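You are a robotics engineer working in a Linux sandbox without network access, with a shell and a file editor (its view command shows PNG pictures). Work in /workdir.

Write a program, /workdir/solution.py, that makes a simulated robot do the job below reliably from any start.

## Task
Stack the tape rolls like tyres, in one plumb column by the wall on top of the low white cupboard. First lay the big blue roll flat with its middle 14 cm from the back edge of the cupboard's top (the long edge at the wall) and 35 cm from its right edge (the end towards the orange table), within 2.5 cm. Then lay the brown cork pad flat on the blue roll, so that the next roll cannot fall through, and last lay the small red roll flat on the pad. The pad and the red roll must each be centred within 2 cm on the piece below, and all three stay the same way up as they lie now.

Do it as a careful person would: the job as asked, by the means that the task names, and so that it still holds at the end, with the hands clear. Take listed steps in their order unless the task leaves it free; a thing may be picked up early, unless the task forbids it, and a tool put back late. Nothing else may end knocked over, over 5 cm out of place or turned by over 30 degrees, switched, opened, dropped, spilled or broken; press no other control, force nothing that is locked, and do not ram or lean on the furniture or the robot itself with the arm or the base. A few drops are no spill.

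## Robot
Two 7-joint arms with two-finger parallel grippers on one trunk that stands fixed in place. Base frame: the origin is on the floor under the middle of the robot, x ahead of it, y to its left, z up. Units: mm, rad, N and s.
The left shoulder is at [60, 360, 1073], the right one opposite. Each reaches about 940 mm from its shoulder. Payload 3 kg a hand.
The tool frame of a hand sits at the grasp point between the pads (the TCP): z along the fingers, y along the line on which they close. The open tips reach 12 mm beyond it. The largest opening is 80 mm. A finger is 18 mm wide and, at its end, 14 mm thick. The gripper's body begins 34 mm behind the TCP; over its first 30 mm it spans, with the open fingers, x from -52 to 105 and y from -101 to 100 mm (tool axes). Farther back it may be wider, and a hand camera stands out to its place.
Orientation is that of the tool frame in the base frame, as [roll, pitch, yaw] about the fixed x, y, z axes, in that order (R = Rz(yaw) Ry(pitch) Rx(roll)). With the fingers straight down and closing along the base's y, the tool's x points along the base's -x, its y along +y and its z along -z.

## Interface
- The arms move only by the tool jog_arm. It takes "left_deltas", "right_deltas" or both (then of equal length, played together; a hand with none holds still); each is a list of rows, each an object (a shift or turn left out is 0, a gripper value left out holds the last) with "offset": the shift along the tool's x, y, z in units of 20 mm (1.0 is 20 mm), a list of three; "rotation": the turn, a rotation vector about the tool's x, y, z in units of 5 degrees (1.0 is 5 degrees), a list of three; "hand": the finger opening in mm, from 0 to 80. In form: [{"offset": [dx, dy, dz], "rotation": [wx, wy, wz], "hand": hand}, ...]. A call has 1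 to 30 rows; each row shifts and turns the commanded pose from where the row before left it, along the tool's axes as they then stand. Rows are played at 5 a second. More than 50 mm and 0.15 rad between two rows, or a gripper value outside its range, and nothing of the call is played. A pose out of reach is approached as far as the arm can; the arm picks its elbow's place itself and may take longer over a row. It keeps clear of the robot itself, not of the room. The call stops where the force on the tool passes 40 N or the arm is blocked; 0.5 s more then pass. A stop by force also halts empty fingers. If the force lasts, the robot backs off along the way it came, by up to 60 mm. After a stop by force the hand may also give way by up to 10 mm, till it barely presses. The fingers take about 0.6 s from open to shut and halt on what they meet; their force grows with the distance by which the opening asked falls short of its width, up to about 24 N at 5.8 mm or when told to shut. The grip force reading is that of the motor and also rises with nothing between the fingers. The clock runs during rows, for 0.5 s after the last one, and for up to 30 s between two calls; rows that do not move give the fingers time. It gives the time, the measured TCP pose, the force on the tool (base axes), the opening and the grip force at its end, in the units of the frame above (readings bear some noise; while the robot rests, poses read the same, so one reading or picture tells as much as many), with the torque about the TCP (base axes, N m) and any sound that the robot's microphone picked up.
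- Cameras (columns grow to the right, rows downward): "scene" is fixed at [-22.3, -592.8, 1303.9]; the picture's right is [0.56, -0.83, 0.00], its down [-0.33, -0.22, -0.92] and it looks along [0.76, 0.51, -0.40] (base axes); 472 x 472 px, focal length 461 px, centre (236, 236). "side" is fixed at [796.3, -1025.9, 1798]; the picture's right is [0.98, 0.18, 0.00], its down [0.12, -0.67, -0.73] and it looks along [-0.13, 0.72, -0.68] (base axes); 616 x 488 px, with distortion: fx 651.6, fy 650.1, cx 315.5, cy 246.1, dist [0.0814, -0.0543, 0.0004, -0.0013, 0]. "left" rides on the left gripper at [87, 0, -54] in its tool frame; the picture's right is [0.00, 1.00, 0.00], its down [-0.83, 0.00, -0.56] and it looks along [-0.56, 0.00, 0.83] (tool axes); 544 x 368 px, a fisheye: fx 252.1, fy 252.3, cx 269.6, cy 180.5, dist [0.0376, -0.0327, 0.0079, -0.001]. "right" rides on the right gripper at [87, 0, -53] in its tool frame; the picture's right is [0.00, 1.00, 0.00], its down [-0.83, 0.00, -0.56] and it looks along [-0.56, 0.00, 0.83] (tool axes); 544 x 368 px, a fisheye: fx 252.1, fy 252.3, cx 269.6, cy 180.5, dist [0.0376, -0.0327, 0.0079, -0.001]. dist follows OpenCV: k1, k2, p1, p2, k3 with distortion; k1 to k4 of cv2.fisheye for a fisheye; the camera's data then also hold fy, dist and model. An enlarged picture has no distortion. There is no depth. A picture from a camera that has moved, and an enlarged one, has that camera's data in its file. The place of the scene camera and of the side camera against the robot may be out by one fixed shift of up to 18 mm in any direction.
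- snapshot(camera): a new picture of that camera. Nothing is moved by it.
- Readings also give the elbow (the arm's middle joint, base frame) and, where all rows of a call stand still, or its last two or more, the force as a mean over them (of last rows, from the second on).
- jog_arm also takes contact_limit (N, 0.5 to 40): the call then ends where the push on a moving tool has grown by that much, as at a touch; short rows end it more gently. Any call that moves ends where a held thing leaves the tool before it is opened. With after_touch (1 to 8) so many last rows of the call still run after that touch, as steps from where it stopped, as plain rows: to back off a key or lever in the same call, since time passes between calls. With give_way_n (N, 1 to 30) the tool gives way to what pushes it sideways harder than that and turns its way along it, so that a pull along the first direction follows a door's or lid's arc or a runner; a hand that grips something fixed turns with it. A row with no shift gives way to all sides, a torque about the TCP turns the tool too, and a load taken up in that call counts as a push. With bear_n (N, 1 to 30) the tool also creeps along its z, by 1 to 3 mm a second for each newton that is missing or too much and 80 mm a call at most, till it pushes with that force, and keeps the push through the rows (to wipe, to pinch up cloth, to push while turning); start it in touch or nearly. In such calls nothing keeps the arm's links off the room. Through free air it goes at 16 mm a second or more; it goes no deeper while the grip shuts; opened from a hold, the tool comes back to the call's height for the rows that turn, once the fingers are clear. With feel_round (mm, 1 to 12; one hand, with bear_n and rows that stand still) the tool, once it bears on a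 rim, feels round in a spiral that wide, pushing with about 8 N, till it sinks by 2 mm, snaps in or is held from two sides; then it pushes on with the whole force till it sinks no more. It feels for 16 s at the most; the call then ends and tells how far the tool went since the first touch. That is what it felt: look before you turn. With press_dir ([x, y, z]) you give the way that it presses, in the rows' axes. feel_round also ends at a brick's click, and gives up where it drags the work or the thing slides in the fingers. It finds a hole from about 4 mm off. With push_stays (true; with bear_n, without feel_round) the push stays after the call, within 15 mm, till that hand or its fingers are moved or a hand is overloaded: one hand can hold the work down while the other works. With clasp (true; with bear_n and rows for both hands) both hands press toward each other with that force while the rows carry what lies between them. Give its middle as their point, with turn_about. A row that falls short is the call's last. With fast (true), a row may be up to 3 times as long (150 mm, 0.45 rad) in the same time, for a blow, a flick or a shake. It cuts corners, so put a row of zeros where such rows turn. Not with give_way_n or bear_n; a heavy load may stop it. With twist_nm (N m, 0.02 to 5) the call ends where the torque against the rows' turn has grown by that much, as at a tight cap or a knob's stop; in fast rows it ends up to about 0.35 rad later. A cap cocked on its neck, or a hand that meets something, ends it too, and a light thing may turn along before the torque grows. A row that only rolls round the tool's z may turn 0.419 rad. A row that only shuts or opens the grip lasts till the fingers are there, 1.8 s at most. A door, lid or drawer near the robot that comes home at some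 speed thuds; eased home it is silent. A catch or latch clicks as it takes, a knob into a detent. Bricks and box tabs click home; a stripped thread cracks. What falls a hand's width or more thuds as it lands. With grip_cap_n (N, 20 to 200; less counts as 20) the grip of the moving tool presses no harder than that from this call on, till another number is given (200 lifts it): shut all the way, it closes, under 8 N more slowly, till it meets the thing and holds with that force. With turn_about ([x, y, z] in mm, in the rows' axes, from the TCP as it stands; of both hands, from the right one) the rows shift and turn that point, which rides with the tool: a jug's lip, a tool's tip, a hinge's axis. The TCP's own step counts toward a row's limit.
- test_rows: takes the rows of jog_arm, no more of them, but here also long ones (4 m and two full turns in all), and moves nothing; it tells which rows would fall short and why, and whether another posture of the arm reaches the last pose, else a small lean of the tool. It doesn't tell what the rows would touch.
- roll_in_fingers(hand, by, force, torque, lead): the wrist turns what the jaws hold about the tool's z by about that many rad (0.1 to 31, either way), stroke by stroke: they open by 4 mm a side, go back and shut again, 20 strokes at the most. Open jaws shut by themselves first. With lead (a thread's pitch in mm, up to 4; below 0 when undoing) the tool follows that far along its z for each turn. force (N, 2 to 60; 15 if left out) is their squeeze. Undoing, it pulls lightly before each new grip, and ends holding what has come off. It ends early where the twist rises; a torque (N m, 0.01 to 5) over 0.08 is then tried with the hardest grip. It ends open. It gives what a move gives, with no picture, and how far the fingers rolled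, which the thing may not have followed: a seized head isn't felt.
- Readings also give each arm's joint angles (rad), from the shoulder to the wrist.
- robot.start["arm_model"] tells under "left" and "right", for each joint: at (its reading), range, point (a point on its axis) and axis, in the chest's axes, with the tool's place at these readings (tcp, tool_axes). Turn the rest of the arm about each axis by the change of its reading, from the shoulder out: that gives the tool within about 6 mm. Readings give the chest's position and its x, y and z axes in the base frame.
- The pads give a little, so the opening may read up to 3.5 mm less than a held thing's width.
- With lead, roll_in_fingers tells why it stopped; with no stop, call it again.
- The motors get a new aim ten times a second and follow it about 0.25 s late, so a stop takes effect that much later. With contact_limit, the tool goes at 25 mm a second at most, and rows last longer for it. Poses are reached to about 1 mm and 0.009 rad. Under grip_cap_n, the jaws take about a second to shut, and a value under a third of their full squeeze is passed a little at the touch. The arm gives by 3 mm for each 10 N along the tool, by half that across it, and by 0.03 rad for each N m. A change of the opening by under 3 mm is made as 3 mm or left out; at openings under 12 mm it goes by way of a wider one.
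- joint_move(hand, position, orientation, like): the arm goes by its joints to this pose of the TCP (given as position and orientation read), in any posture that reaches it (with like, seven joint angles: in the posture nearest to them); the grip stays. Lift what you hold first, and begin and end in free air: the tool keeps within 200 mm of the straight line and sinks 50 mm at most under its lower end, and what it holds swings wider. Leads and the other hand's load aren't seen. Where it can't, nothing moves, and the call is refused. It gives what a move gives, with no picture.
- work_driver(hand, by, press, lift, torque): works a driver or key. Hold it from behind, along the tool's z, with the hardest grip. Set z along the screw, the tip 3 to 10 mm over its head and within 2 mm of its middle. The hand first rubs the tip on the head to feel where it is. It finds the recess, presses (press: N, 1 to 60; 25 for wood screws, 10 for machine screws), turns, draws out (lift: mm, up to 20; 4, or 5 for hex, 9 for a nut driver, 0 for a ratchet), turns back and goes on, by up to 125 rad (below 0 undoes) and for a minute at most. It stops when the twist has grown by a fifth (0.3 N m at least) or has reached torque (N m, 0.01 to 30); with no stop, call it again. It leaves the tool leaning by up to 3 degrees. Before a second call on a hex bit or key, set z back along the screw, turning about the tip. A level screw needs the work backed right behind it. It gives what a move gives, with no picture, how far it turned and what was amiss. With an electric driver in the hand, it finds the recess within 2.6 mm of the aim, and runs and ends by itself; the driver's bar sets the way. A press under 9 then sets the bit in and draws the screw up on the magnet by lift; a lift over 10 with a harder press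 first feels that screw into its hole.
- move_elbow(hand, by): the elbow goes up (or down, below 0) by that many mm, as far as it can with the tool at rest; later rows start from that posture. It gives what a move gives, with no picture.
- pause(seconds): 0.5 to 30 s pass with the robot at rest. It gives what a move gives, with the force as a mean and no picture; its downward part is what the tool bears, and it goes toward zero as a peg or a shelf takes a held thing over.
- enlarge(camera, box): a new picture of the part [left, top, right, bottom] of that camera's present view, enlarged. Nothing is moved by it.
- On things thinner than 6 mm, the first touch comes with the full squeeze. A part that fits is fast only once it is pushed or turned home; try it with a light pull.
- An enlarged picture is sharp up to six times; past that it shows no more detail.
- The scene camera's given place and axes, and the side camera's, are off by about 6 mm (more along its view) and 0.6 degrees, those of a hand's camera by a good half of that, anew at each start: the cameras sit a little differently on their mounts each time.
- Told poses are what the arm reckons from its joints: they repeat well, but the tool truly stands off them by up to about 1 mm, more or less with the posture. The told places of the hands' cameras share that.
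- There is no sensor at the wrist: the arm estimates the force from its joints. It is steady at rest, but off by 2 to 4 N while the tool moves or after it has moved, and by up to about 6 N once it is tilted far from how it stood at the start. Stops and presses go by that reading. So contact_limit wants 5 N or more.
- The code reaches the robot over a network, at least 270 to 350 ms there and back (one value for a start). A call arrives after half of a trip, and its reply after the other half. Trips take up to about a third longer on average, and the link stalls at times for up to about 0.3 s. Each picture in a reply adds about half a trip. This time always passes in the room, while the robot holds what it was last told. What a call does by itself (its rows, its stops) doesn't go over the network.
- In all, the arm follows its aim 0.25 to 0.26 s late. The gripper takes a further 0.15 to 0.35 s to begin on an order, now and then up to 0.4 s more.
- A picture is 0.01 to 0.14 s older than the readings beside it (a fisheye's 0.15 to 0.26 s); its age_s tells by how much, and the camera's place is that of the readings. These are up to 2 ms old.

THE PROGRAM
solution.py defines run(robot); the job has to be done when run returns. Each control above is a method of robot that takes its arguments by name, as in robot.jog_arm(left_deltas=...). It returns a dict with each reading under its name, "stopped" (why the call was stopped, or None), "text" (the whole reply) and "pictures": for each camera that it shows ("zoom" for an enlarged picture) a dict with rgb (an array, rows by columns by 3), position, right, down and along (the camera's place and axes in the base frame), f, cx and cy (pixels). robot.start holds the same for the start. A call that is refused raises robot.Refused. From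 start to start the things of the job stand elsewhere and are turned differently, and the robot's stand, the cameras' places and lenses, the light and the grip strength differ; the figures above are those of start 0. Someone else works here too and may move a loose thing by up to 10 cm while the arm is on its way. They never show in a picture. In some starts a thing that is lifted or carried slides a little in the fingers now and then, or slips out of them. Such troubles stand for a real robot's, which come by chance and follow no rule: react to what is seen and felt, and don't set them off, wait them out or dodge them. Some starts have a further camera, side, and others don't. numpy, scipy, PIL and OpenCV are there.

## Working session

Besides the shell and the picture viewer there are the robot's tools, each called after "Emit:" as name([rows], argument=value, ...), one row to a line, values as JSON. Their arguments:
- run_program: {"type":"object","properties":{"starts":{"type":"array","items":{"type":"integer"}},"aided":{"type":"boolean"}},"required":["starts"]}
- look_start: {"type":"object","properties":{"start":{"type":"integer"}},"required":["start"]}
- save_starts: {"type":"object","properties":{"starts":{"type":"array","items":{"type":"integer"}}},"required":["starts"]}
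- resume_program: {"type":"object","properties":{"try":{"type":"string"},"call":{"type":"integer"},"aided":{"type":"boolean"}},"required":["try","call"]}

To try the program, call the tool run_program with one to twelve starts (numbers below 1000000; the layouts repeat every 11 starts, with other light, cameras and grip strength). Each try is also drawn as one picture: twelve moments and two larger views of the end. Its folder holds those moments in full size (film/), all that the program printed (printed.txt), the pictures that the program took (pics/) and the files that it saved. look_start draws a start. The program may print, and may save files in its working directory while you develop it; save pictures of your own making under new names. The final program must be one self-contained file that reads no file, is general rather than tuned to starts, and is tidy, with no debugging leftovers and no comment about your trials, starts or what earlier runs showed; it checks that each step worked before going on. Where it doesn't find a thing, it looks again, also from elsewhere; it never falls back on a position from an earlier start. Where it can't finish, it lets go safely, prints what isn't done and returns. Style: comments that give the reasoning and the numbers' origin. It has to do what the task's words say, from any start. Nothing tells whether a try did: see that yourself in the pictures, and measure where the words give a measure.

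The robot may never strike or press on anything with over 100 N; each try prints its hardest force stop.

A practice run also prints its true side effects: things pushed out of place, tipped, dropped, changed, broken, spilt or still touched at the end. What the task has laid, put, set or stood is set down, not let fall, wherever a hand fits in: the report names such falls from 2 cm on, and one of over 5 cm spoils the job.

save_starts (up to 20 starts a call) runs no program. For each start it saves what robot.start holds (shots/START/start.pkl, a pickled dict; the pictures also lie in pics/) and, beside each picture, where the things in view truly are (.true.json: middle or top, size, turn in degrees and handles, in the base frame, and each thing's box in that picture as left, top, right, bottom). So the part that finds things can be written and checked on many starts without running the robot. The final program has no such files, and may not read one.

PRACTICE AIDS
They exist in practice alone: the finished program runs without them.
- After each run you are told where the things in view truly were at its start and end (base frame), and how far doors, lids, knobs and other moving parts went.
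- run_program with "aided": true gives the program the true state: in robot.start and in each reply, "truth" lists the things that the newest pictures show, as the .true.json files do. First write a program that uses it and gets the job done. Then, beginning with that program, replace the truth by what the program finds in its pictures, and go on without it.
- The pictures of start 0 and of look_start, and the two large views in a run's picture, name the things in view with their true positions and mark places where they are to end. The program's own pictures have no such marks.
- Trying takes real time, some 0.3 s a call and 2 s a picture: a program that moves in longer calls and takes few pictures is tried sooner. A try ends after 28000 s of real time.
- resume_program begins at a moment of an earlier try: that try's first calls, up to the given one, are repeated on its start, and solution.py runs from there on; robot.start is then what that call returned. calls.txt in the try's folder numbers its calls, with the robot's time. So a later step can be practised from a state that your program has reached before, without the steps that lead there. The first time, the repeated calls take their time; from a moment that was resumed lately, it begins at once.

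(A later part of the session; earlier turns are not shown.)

```bash
cd /workdir; ls; ls dev runs; cat dev/aided_base.py; cat dev/summ.py
```

```text
dev
pics
runs
shots
solution.py
start0
dev:
aided_base.py
fing.png
m.png
m_left.png
m_right.png
m_scene.png
mlog.py
mont.py
mount.py
mpics.py
summ.py

runs:
002_start0
003_start0
003_start1
003_start10
004_start21
005_start22
005_start23
005_start24
005_start25
005_start26
005_start27
005_start28
005_start29
005_start30
005_start31
005_start32
005_start5
import numpy as np, pickle, time
from scipy.spatial.transform import Rotation as Ro
np.set_printoptions(suppress=True,linewidth=200)
DOWN=np.diag([-1.,1.,-1.])
def Rz(a): return Ro.from_euler('z',a).as_matrix()
def Ry(a): return Ro.from_euler('y',a).as_matrix()
NAMES=('masking tape','cork pad','insulating tape')
class B:
    def __init__(s,robot):
        s.r=robot; s.last=robot.start; s.log=[('start',robot.start)]; s.truth={}; s.note(robot.start)
        s.cmd={h:s.pose(h) for h in ('left','right')}
    def note(s,r):
        for t in r.get('truth',[]) or []: s.truth[t['name']]=t
    def call(s,name,tag=None,**k):
        r=getattr(s.r,name)(**k); s.log.append((tag or name,r)); s.note(r)
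        if 'right_position' in r: s.last=r
        return r
    def snap(s,tag):
        s.call('snapshot',tag=tag,camera='right')
        print('  snap',tag,[(s.truth[n]['centre'],s.truth[n]['yaw'],s.truth[n]['tilt']) for n in NAMES if n in s.truth])
    def pose(s,h): return np.array(s.last[h+'_position']),Ro.from_euler('xyz',s.last[h+'_orientation']).as_matrix()
    def rows(s,h,p,R,step=40,hand=None):
        p0,R0=s.cmd[h]; rv=Ro.from_matrix(R0.T@R).as_rotvec()
        n=int(min(30,max(1,np.ceil(np.linalg.norm(p-p0)/step),np.ceil(np.linalg.norm(rv)/0.13))))
        rows=[]
        for k in range(n):
            Rk=R0@Ro.from_rotvec(rv*k/n).as_matrix()
            row={'offset':(Rk.T@(p-p0)/n/20).tolist(),'rotation':(np.degrees(rv)/n/5).tolist()}
            if hand is not None: row['hand']=hand
            rows.append(row)
        return rows
    def move(s,h,p,R,step=40,hand=None,**k):
        p=np.array(p,float)
        r=s.call('jog_arm',**{h+'_deltas':s.rows(h,p,R,step,hand)},**k)
        p1,R1=s.pose(h)
        s.cmd[h]=(p1,R1) if r['stopped'] else (p,R)
        print('move',h,p.round(1),'err',(p1-p).round(1),Ro.from_matrix(R.T@R1).as_rotvec().round(4),'stop',r['stopped'],'F',r[h+'_ft_force'],'w',r[h+'_grip_width'],r[h+'_gripper_force'],'t',r['clock'],r[h+'_joint angles'])
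        std=('clock','left','right','chest')
        for l in r['text'].split('\n'):
            if not l.startswith(std): print('      >>',l)
        return r
def run(robot):
    b=B(robot)
    try: job(b)
    finally: pickle.dump(b.log,open('log.pkl','wb'))
def home(b,h,p,R):
    sh=np.array([60,-360 if h=='right' else 360])
    bear=np.arctan2(p[1]-sh[1],p[0]-sh[0]); sg=1 if h=='right' else -1
    like=[sg*bear,0.0,0,2.0,0,1.2,sg*bear]
    try:
        r=b.call('joint_move',hand=h,position=list(map(float,p)),orientation=Ro.from_matrix(R).as_euler('xyz').tolist(),like=like)
    except b.r.Refused as e:
        print('refused',e); return
    p1,R1=b.pose(h); b.cmd[h]=(np.array(p,float),R)
    print('joint_move',(p1-p).round(1),Ro.from_matrix(R.T@R1).as_rotvec().round(4),r['stopped'],r['clock'],r[h+'_joint angles'],[l for l in r['text'].split('\n') if not l.startswith(('clock','left_','right_','chest'))])
def test(b,h,poses):
    p0,R0=b.cmd[h]; rows=[]
    for p,R in poses:
        p=np.array(p,float)
        rows.append({'offset':(R0.T@(p-p0)/20).tolist(),'rotation':(np.degrees(Ro.from_matrix(R0.T@R).as_rotvec())/5).tolist()}); p0,R0=p,R
    r=b.r.test_rows(**{h+'_deltas':rows})
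    return r
import json,glob,pickle,sys
for s in map(int,sys.argv[1:]):
    T={}
    for f in glob.glob(f'shots/{s}/pics/*.true.json'):
        for t in json.load(open(f))['things']: T[t['name']]=t
    d=pickle.load(open(f'shots/{s}/start.pkl','rb'))
    print('---',s,list(d['pictures']),'L',d['left_position'],d['left_orientation'],'R',d['right_position'],d['right_orientation'],'chest',d['chest position'], 'scene',d['pictures']['scene']['position'])
    for n,t in T.items():
        if 'drawer' in n or 'paper' in n: continue
        print('   ',n,t.get('centre',t.get('top')),t.get('size'),t.get('yaw'))
```

```bash
cd /workdir; cat solution.py | tail -60; python dev/summ.py 2>/dev/null | head -90
```

```text
        s.call('snapshot',tag=tag,camera='right')
        print('  snap',tag,[(s.truth[n]['centre'],s.truth[n]['yaw'],s.truth[n]['tilt']) for n in NAMES if n in s.truth])
    def pose(s,h): return np.array(s.last[h+'_position']),Ro.from_euler('xyz',s.last[h+'_orientation']).as_matrix()
    def rows(s,h,p,R,step=40,hand=None):
        p0,R0=s.cmd[h]; rv=Ro.from_matrix(R0.T@R).as_rotvec()
        n=int(min(30,max(1,np.ceil(np.linalg.norm(p-p0)/step),np.ceil(np.linalg.norm(rv)/0.13))))
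        rows=[]
        for k in range(n):
            Rk=R0@Ro.from_rotvec(rv*k/n).as_matrix()
            row={'offset':(Rk.T@(p-p0)/n/20).tolist(),'rotation':(np.degrees(rv)/n/5).tolist()}
            if hand is not None: row['hand']=hand
            rows.append(row)
        return rows
    def move(s,h,p,R,step=40,hand=None,**k):
        p=np.array(p,float)
        r=s.call('jog_arm',**{h+'_deltas':s.rows(h,p,R,step,hand)},**k)
        p1,R1=s.pose(h)
        s.cmd[h]=(p1,R1) if r['stopped'] else (p,R)
        print('move',h,p.round(1),'err',(p1-p).round(1),Ro.from_matrix(R.T@R1).as_rotvec().round(4),'stop',r['stopped'],'F',r[h+'_ft_force'],'w',r[h+'_grip_width'],r[h+'_gripper_force'],'t',r['clock'],r[h+'_joint angles'])
        std=('clock','left','right','chest')
        for l in r['text'].split('\n'):
            if not l.startswith(std): print('      >>',l)
        return r
def run(robot):
    b=B(robot)
    try: job(b)
    finally: pickle.dump(b.log,open('log.pkl','wb'))
def home(b,h,p,R):
    sh=np.array([60,-360 if h=='right' else 360])
    bear=np.arctan2(p[1]-sh[1],p[0]-sh[0]); sg=1 if h=='right' else -1
    like=[sg*bear,0.0,0,2.0,0,1.2,sg*bear]
    try:
        r=b.call('joint_move',hand=h,position=list(map(float,p)),orientation=Ro.from_matrix(R).as_euler('xyz').tolist(),like=like)
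    except b.r.Refused as e:
        print('refused',e); return
    p1,R1=b.pose(h); b.cmd[h]=(np.array(p,float),R)
    print('joint_move',(p1-p).round(1),Ro.from_matrix(R.T@R1).as_rotvec().round(4),r['stopped'],r['clock'],r[h+'_joint angles'],[l for l in r['text'].split('\n') if not l.startswith(('clock','left_','right_','chest'))])
def test(b,h,poses):
    p0,R0=b.cmd[h]; rows=[]
    for p,R in poses:
        p=np.array(p,float)
        rows.append({'offset':(R0.T@(p-p0)/20).tolist(),'rotation':(np.degrees(Ro.from_matrix(R0.T@R).as_rotvec())/5).tolist()}); p0,R0=p,R
    r=b.r.test_rows(**{h+'_deltas':rows})
    return r
def job(b):
    top=np.array(b.truth['cupboard top']['top'])
    b.move('left',[330,330,1330],DOWN)
    S=Ry(.15)@DOWN
    for y in (-330,-80):
        b.move('right',[370,y,1220],S); b.snap('first')
    for dy in (30,-250):
        b.move('right',[top[0]-70,top[1]+dy,1150],S); b.snap('survey')
    for name in NAMES:
        t=b.truth[name]; c=np.array(t['centre']); yaw=0
        if name=='cork pad': yaw=(np.radians(t['yaw'])+np.pi/2)%np.pi-np.pi/2
        if name=='masking tape': c=c+[47,0,0]; yaw=np.pi/2
        R=Rz(yaw)@DOWN
        b.move('right',[c[0],c[1],950],R)
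        b.move('right',[c[0],c[1],860],R); b.snap('close '+name)
        b.move('right',[c[0],c[1],950],R)
```

```bash
cd /workdir; python dev/summ.py 0 1 2 3 4 5 6 7 8 9 10; cat dev/mlog.py dev/mpics.py dev/mount.py; cat shots/0/pics/000_scene.true.json | head -c 1500
```

```text
--- 0 ['scene', 'right', 'left', 'side'] L [539.6, 168.1, 1070.1] [3.141, 0.0, -3.141] R [522.1, -374.3, 1018.8] [3.14, -0.002, -3.141] chest [-0.1, 0.1, 1072.9] scene [ -22.3 -592.8 1303.9]
    masking tape [651.0, -256.0, 812.0] [112.0, 112.0, 25.0] 92.0
    cupboard top [748.0, -60.0, 800.0] [790.0, 390.0] -90.0
    cork pad [679.0, -129.0, 809.0] [90.0, 70.0, 18.0] 161.0
    insulating tape [634.0, 15.0, 809.0] [62.0, 62.0, 19.0] -59.0
    square plywood template [675.0, 164.0, 802.0] [170.0, 170.0, 4.0] -97.0
    rubber stamp [848.0, -380.0, 839.0] [62.0, 32.0, 78.0] -90.0
--- 1 ['scene', 'right', 'left', 'side'] L [485.4, -6.3, 1040.2] [-3.142, 0.0, 3.141] R [442.2, -486.2, 1022.3] [-3.142, -0.002, -3.141] chest [0.0, 0.0, 1072.9] scene [ 136.8 -944.2 1132.4]
    masking tape [334.0, -367.0, 812.0] [112.0, 112.0, 25.0] -16.0
    cupboard top [448.0, -60.0, 800.0] [790.0, 390.0] -90.0
    cork pad [352.0, -86.0, 809.0] [90.0, 70.0, 18.0] 95.0
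    insulating tape [449.0, -238.0, 809.0] [62.0, 62.0, 19.0] 153.0
    rubber stamp [548.0, -380.0, 839.0] [62.0, 32.0, 78.0] -90.0
    square plywood template [375.0, 84.0, 802.0] [170.0, 170.0, 4.0] -97.0
--- 2 ['scene', 'right', 'left', 'side'] L [481.1, 61.5, 1039.5] [3.141, -0.002, 3.141] R [478.9, -355.6, 1060.5] [-3.141, 0.0, -3.142] chest [-0.1, 0.1, 1072.9] scene [  81.  -814.3 1244.9]
    masking tape [516.0, -364.0, 812.0] [112.0, 112.0, 25.0] 176.0
    cupboard top [648.0, -60.0, 800.0] [790.0, 390.0] -90.0
    cork pad [582.0, -68.0, 809.0] [90.0, 70.0, 18.0] 178.0
    insulating tape [664.0, -261.0, 809.0] [62.0, 62.0, 19.0] -3.0
    square plywood template [575.0, 96.0, 802.0] [170.0, 170.0, 4.0] -97.0
    rubber stamp [748.0, -380.0, 839.0] [62.0, 32.0, 78.0] -90.0
--- 3 ['scene', 'right', 'left', 'side'] L [478.0, -81.5, 1031.4] [3.141, 0.002, 3.138] R [407.1, -533.1, 1012.3] [3.141, 0.0, 3.14] chest [-0.0, 0.2, 1072.8] scene [ -169.8 -1199.   1213.8]
    masking tape [368.0, -418.0, 812.0] [112.0, 112.0, 25.0] -90.0
    cupboard top [448.0, -60.0, 800.0] [790.0, 390.0] -90.0
    cork pad [415.0, -289.0, 809.0] [90.0, 70.0, 18.0] 24.0
    insulating tape [330.0, -171.0, 809.0] [62.0, 62.0, 19.0] 127.0
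    rubber stamp [548.0, -380.0, 839.0] [62.0, 32.0, 78.0] -90.0
    square plywood template [375.0, 57.0, 802.0] [170.0, 170.0, 4.0] -97.0
--- 4 ['scene', 'right', 'left', 'side'] L [406.7, -56.7, 1079.9] [-3.142, 0.0, 3.141] R [365.6, -377.8, 1066.0] [-3.141, -0.002, 3.14] chest [0.2, 0.1, 1073.0] scene [ 136.8 -941.1 1280.4]
    masking tape [375.0, -392.0, 812.0] [112.0, 112.0, 25.0] -4.0
    cupboard top [448.0, -110.0, 800.0] [790.0, 390.0] -90.0
    cork pad [389.0, -257.0, 809.0] [90.0, 70.0, 18.0] -76.0
    insulating tape [362.0, -94.0, 809.0] [62.0, 62.0, 19.0] -54.0
    rubber stamp [548.0, -430.0, 839.0] [62.0, 32.0, 78.0] -90.0
    square plywood template [375.0, 72.0, 802.0] [170.0, 170.0, 4.0] -97.0
--- 5 ['scene', 'right', 'left', 'side'] L [540.4, 125.0, 1063.2] [-3.141, 0.0, -3.142] R [550.9, -294.8, 1092.3] [-3.142, 0.0, -3.141] chest [0.2, -0.2, 1072.9] scene [ 112.5 -930.5 1174.1]
    masking tape [514.0, -139.0, 812.0] [112.0, 112.0, 25.0] 1.0
    cupboard top [448.0, -60.0, 800.0] [790.0, 390.0] -90.0
    cork pad [345.0, -64.0, 809.0] [90.0, 70.0, 18.0] -114.0
    insulating tape [450.0, 71.0, 809.0] [62.0, 62.0, 19.0] 97.0
    rubber stamp [548.0, -380.0, 839.0] [62.0, 32.0, 78.0] -90.0
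    square plywood template [343.0, 235.0, 802.0] [170.0, 170.0, 4.0] -97.0
--- 6 ['scene', 'right', 'left', 'side'] L [536.4, 6.8, 1110.0] [-3.14, 0.002, 3.136] R [367.4, -386.6, 1052.6] [-3.141, 0.0, -3.141] chest [0.3, 0.1, 1073.1] scene [ 271.5 -915.5 1320.3]
    masking tape [400.0, -342.0, 812.0] [112.0, 112.0, 25.0] 90.0
    cupboard top [498.0, -60.0, 800.0] [790.0, 390.0] -90.0
    cork pad [436.0, -167.0, 809.0] [90.0, 70.0, 18.0] 118.0
    insulating tape [360.0, -55.0, 809.0] [62.0, 62.0, 19.0] -72.0
    rubber stamp [598.0, -380.0, 839.0] [62.0, 32.0, 78.0] -90.0
    square plywood template [425.0, 174.0, 802.0] [170.0, 170.0, 4.0] -97.0
--- 7 ['scene', 'right', 'left', 'side'] L [408.9, 39.8, 1053.9] [-3.141, 0.0, 3.141] R [475.9, -375.1, 1103.0] [3.142, 0.0, -3.142] chest [-0.0, -0.0, 1073.1] scene [ 153.  -999.  1103.5]
    masking tape [477.0, -228.0, 812.0] [112.0, 112.0, 25.0] -8.0
    cupboard top [448.0, -110.0, 800.0] [790.0, 390.0] -90.0
    cork pad [370.0, -54.0, 809.0] [90.0, 70.0, 18.0] 92.0
    insulating tape [357.0, 44.0, 809.0] [62.0, 62.0, 19.0] -21.0
    rubber stamp [548.0, -430.0, 839.0] [62.0, 32.0, 78.0] -90.0
    square plywood template [342.0, 185.0, 802.0] [170.0, 170.0, 4.0] -97.0
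--- 8 ['scene', 'right', 'left', 'side'] L [482.0, -55.8, 1027.5] [3.141, 0.0, -3.141] R [477.4, -499.4, 1031.0] [3.14, 0.0, -3.141] chest [-0.1, 0.1, 1073.1] scene [ 172.  -915.5 1276.1]
    masking tape [346.0, -351.0, 812.0] [112.0, 112.0, 25.0] -88.0
    cupboard top [448.0, -60.0, 800.0] [790.0, 390.0] -90.0
    cork pad [519.0, -239.0, 809.0] [90.0, 70.0, 18.0] -76.0
    insulating tape [328.0, -148.0, 809.0] [62.0, 62.0, 19.0] -131.0
    rubber stamp [548.0, -380.0, 839.0] [62.0, 32.0, 78.0] -90.0
    square plywood template [375.0, 130.0, 802.0] [170.0, 170.0, 4.0] -97.0
--- 9 ['scene', 'right', 'left', 'side'] L [405.5, -63.3, 1069.0] [3.141, 0.0, 3.141] R [338.3, -499.3, 1081.5] [-3.14, 0.004, -3.14] chest [-0.1, -0.0, 1073.0] scene [   71.9 -1224.2  1463.4]
    masking tape [483.0, -464.0, 812.0] [112.0, 112.0, 25.0] 89.0
    cupboard top [498.0, -110.0, 800.0] [790.0, 390.0] -90.0
    cork pad [422.0, -317.0, 809.0] [90.0, 70.0, 18.0] -108.0
    insulating tape [408.0, -114.0, 809.0] [62.0, 62.0, 19.0] -170.0
    square plywood template [425.0, 23.0, 802.0] [170.0, 170.0, 4.0] -97.0
    rubber stamp [598.0, -430.0, 839.0] [62.0, 32.0, 78.0] -90.0
--- 10 ['scene', 'right', 'left', 'side'] L [408.8, 37.7, 1092.5] [-3.14, 0.0, -3.14] R [378.9, -380.5, 1032.7] [3.142, 0.002, -3.14] chest [-0.0, -0.1, 1073.0] scene [  206.6 -1280.8  1324.4]
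    masking tape [444.0, -246.0, 812.0] [112.0, 112.0, 25.0] -20.0
    cupboard top [448.0, -60.0, 800.0] [790.0, 390.0] -90.0
    cork pad [322.0, -240.0, 809.0] [90.0, 70.0, 18.0] 95.0
    insulating tape [372.0, -107.0, 809.0] [62.0, 62.0, 19.0] -17.0
    rubber stamp [548.0, -380.0, 839.0] [62.0, 32.0, 78.0] -90.0
    square plywood template [375.0, 111.0, 802.0] [170.0, 170.0, 4.0] -97.0
import sys,pickle,cv2,numpy as np
log=pickle.load(open(sys.argv[1]+'/log.pkl','rb')); keys=sys.argv[4:]
ims=[]
for i,(tag,r) in enumerate(log):
    for c,p in r.get('pictures',{}).items():
        if c in('right',) and (not keys or any(k in tag for k in keys)):
            im=p['rgb'][...,::-1].copy(); cv2.putText(im,f'{i} {tag}',(5,20),0,0.6,(0,255,255),2); ims.append(im)
cols=int(sys.argv[3])
h=max(i.shape[0] for i in ims); w=max(i.shape[1] for i in ims)
rows=(len(ims)+cols-1)//cols
M=np.zeros((rows*h,cols*w,3),np.uint8)
for k,i in enumerate(ims):
    M[k//cols*h:k//cols*h+i.shape[0],k%cols*w:k%cols*w+i.shape[1]]=i
cv2.imwrite(sys.argv[2],M)
import sys,glob,cv2,numpy as np,os
out=sys.argv[1]; cols=int(sys.argv[2]); fs=sys.argv[3:]
ims=[]
for f in fs:
    im=cv2.imread(f); cv2.putText(im,os.path.basename(f)[:-4],(5,20),0,0.6,(0,255,255),2); ims.append(im)
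h=max(i.shape[0] for i in ims); w=max(i.shape[1] for i in ims)
rows=(len(ims)+cols-1)//cols
M=np.zeros((rows*h,cols*w,3),np.uint8)
for k,i in enumerate(ims):
    M[k//cols*h:k//cols*h+i.shape[0],k%cols*w:k%cols*w+i.shape[1]]=i
cv2.imwrite(out,M)
import pickle,numpy as np
from scipy.spatial.transform import Rotation as Ro
np.set_printoptions(precision=4,suppress=True,linewidth=200)
for s in range(20):
    d=pickle.load(open(f'shots/{s}/start.pkl','rb'))
    for h in ('right','left'):
        p=d['pictures'][h]; R=Ro.from_euler('xyz',d[h+'_orientation']).as_matrix(); t=np.array(d[h+'_position'])
        print(s,h,R.T@(p['position']-t),R.T@p['along'],R.T@p['right'],p['f'],p['fy'],p['cx'],p['cy'],p['dist'],p['rgb'].shape)
    p=d['pictures']['scene'];print('   scene',p['f'],p['rgb'].shape)
{"time_s": 0.0, "things": [{"name": "masking tape", "centre": [651.0, -256.0, 812.0], "size": [112.0, 112.0, 25.0], "yaw": 92.0, "tilt": 0, "foot_top_z": [800.0, 825.0], "box": [243, 300, 303, 343]}, {"name": "cupboard top", "top": [748.0, -60.0, 800.0], "size": [790.0, 390.0], "yaw": -90.0}, {"name": "cork pad", "centre": [679.0, -129.0, 809.0], "size": [90.0, 70.0, 18.0], "yaw": 161.0, "tilt": 0, "foot_top_z": [800.0, 818.0], "box": [200, 281, 253, 314]}, {"name": "insulating tape", "centre": [634.0, 15.0, 809.0], "size": [62.0, 62.0, 19.0], "yaw": -59.0, "tilt": 0, "foot_top_z": [800.0, 819.0], "box": [146, 275, 175, 297]}, {"name": "square plywood template", "centre": [675.0, 164.0, 802.0], "size": [170.0, 170.0, 4.0], "yaw": -97.0, "tilt": 0, "foot_top_z": [800.0, 804.0], "box": [75, 244, 176, 290]}, {"name": "rubber stamp", "centre": [848.0, -380.0, 839.0], "size": [62.0, 32.0, 78.0], "yaw": -90.0, "tilt": 0, "foot_top_z": [800.0, 878.0], "handles": [[848.0, -380.0, 861.0]], "box": [354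, 268, 387, 308]}, {"name": "chequered paper square", "centre": [455.0, -695.0, 760.0], "corners": [[546.0, -774.0, 760.0], [534.0, -604.0, 760.0], [364.0, -616.0, 761.0], [376.0, -786.0, 760.0]], "top_z": 761.0, "own_corners": [[364.0, -616.0, 761.0], [376.0, -786.0, 760.0], [546.0, -774.0, 760.0], [534.0, -604.0, 760.0]], "lies_open": 1.0}, {"name": "top left parts cabinet drawer", "centre": [851.0, -644.0, 1008.0], "handles": [[768.0, -644.0, 1023.0]], "moves": "slides", "axis": [-1.0,
```

View /workdir/start0/pics/000_scene.png

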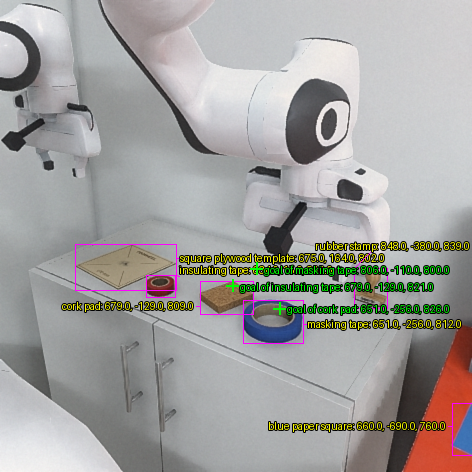

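View /workdir/start0/pics/000_side.png

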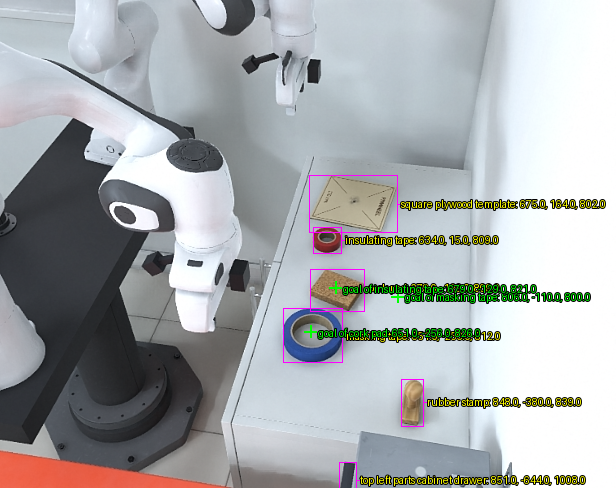

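```bash
cd /workdir; python dev/mlog.py runs/005_start30 dev/m.png 3; python dev/mlog.py runs/003_start0 dev/m_right.png 4 close gripped carried down after
```

```text
(no output)
```

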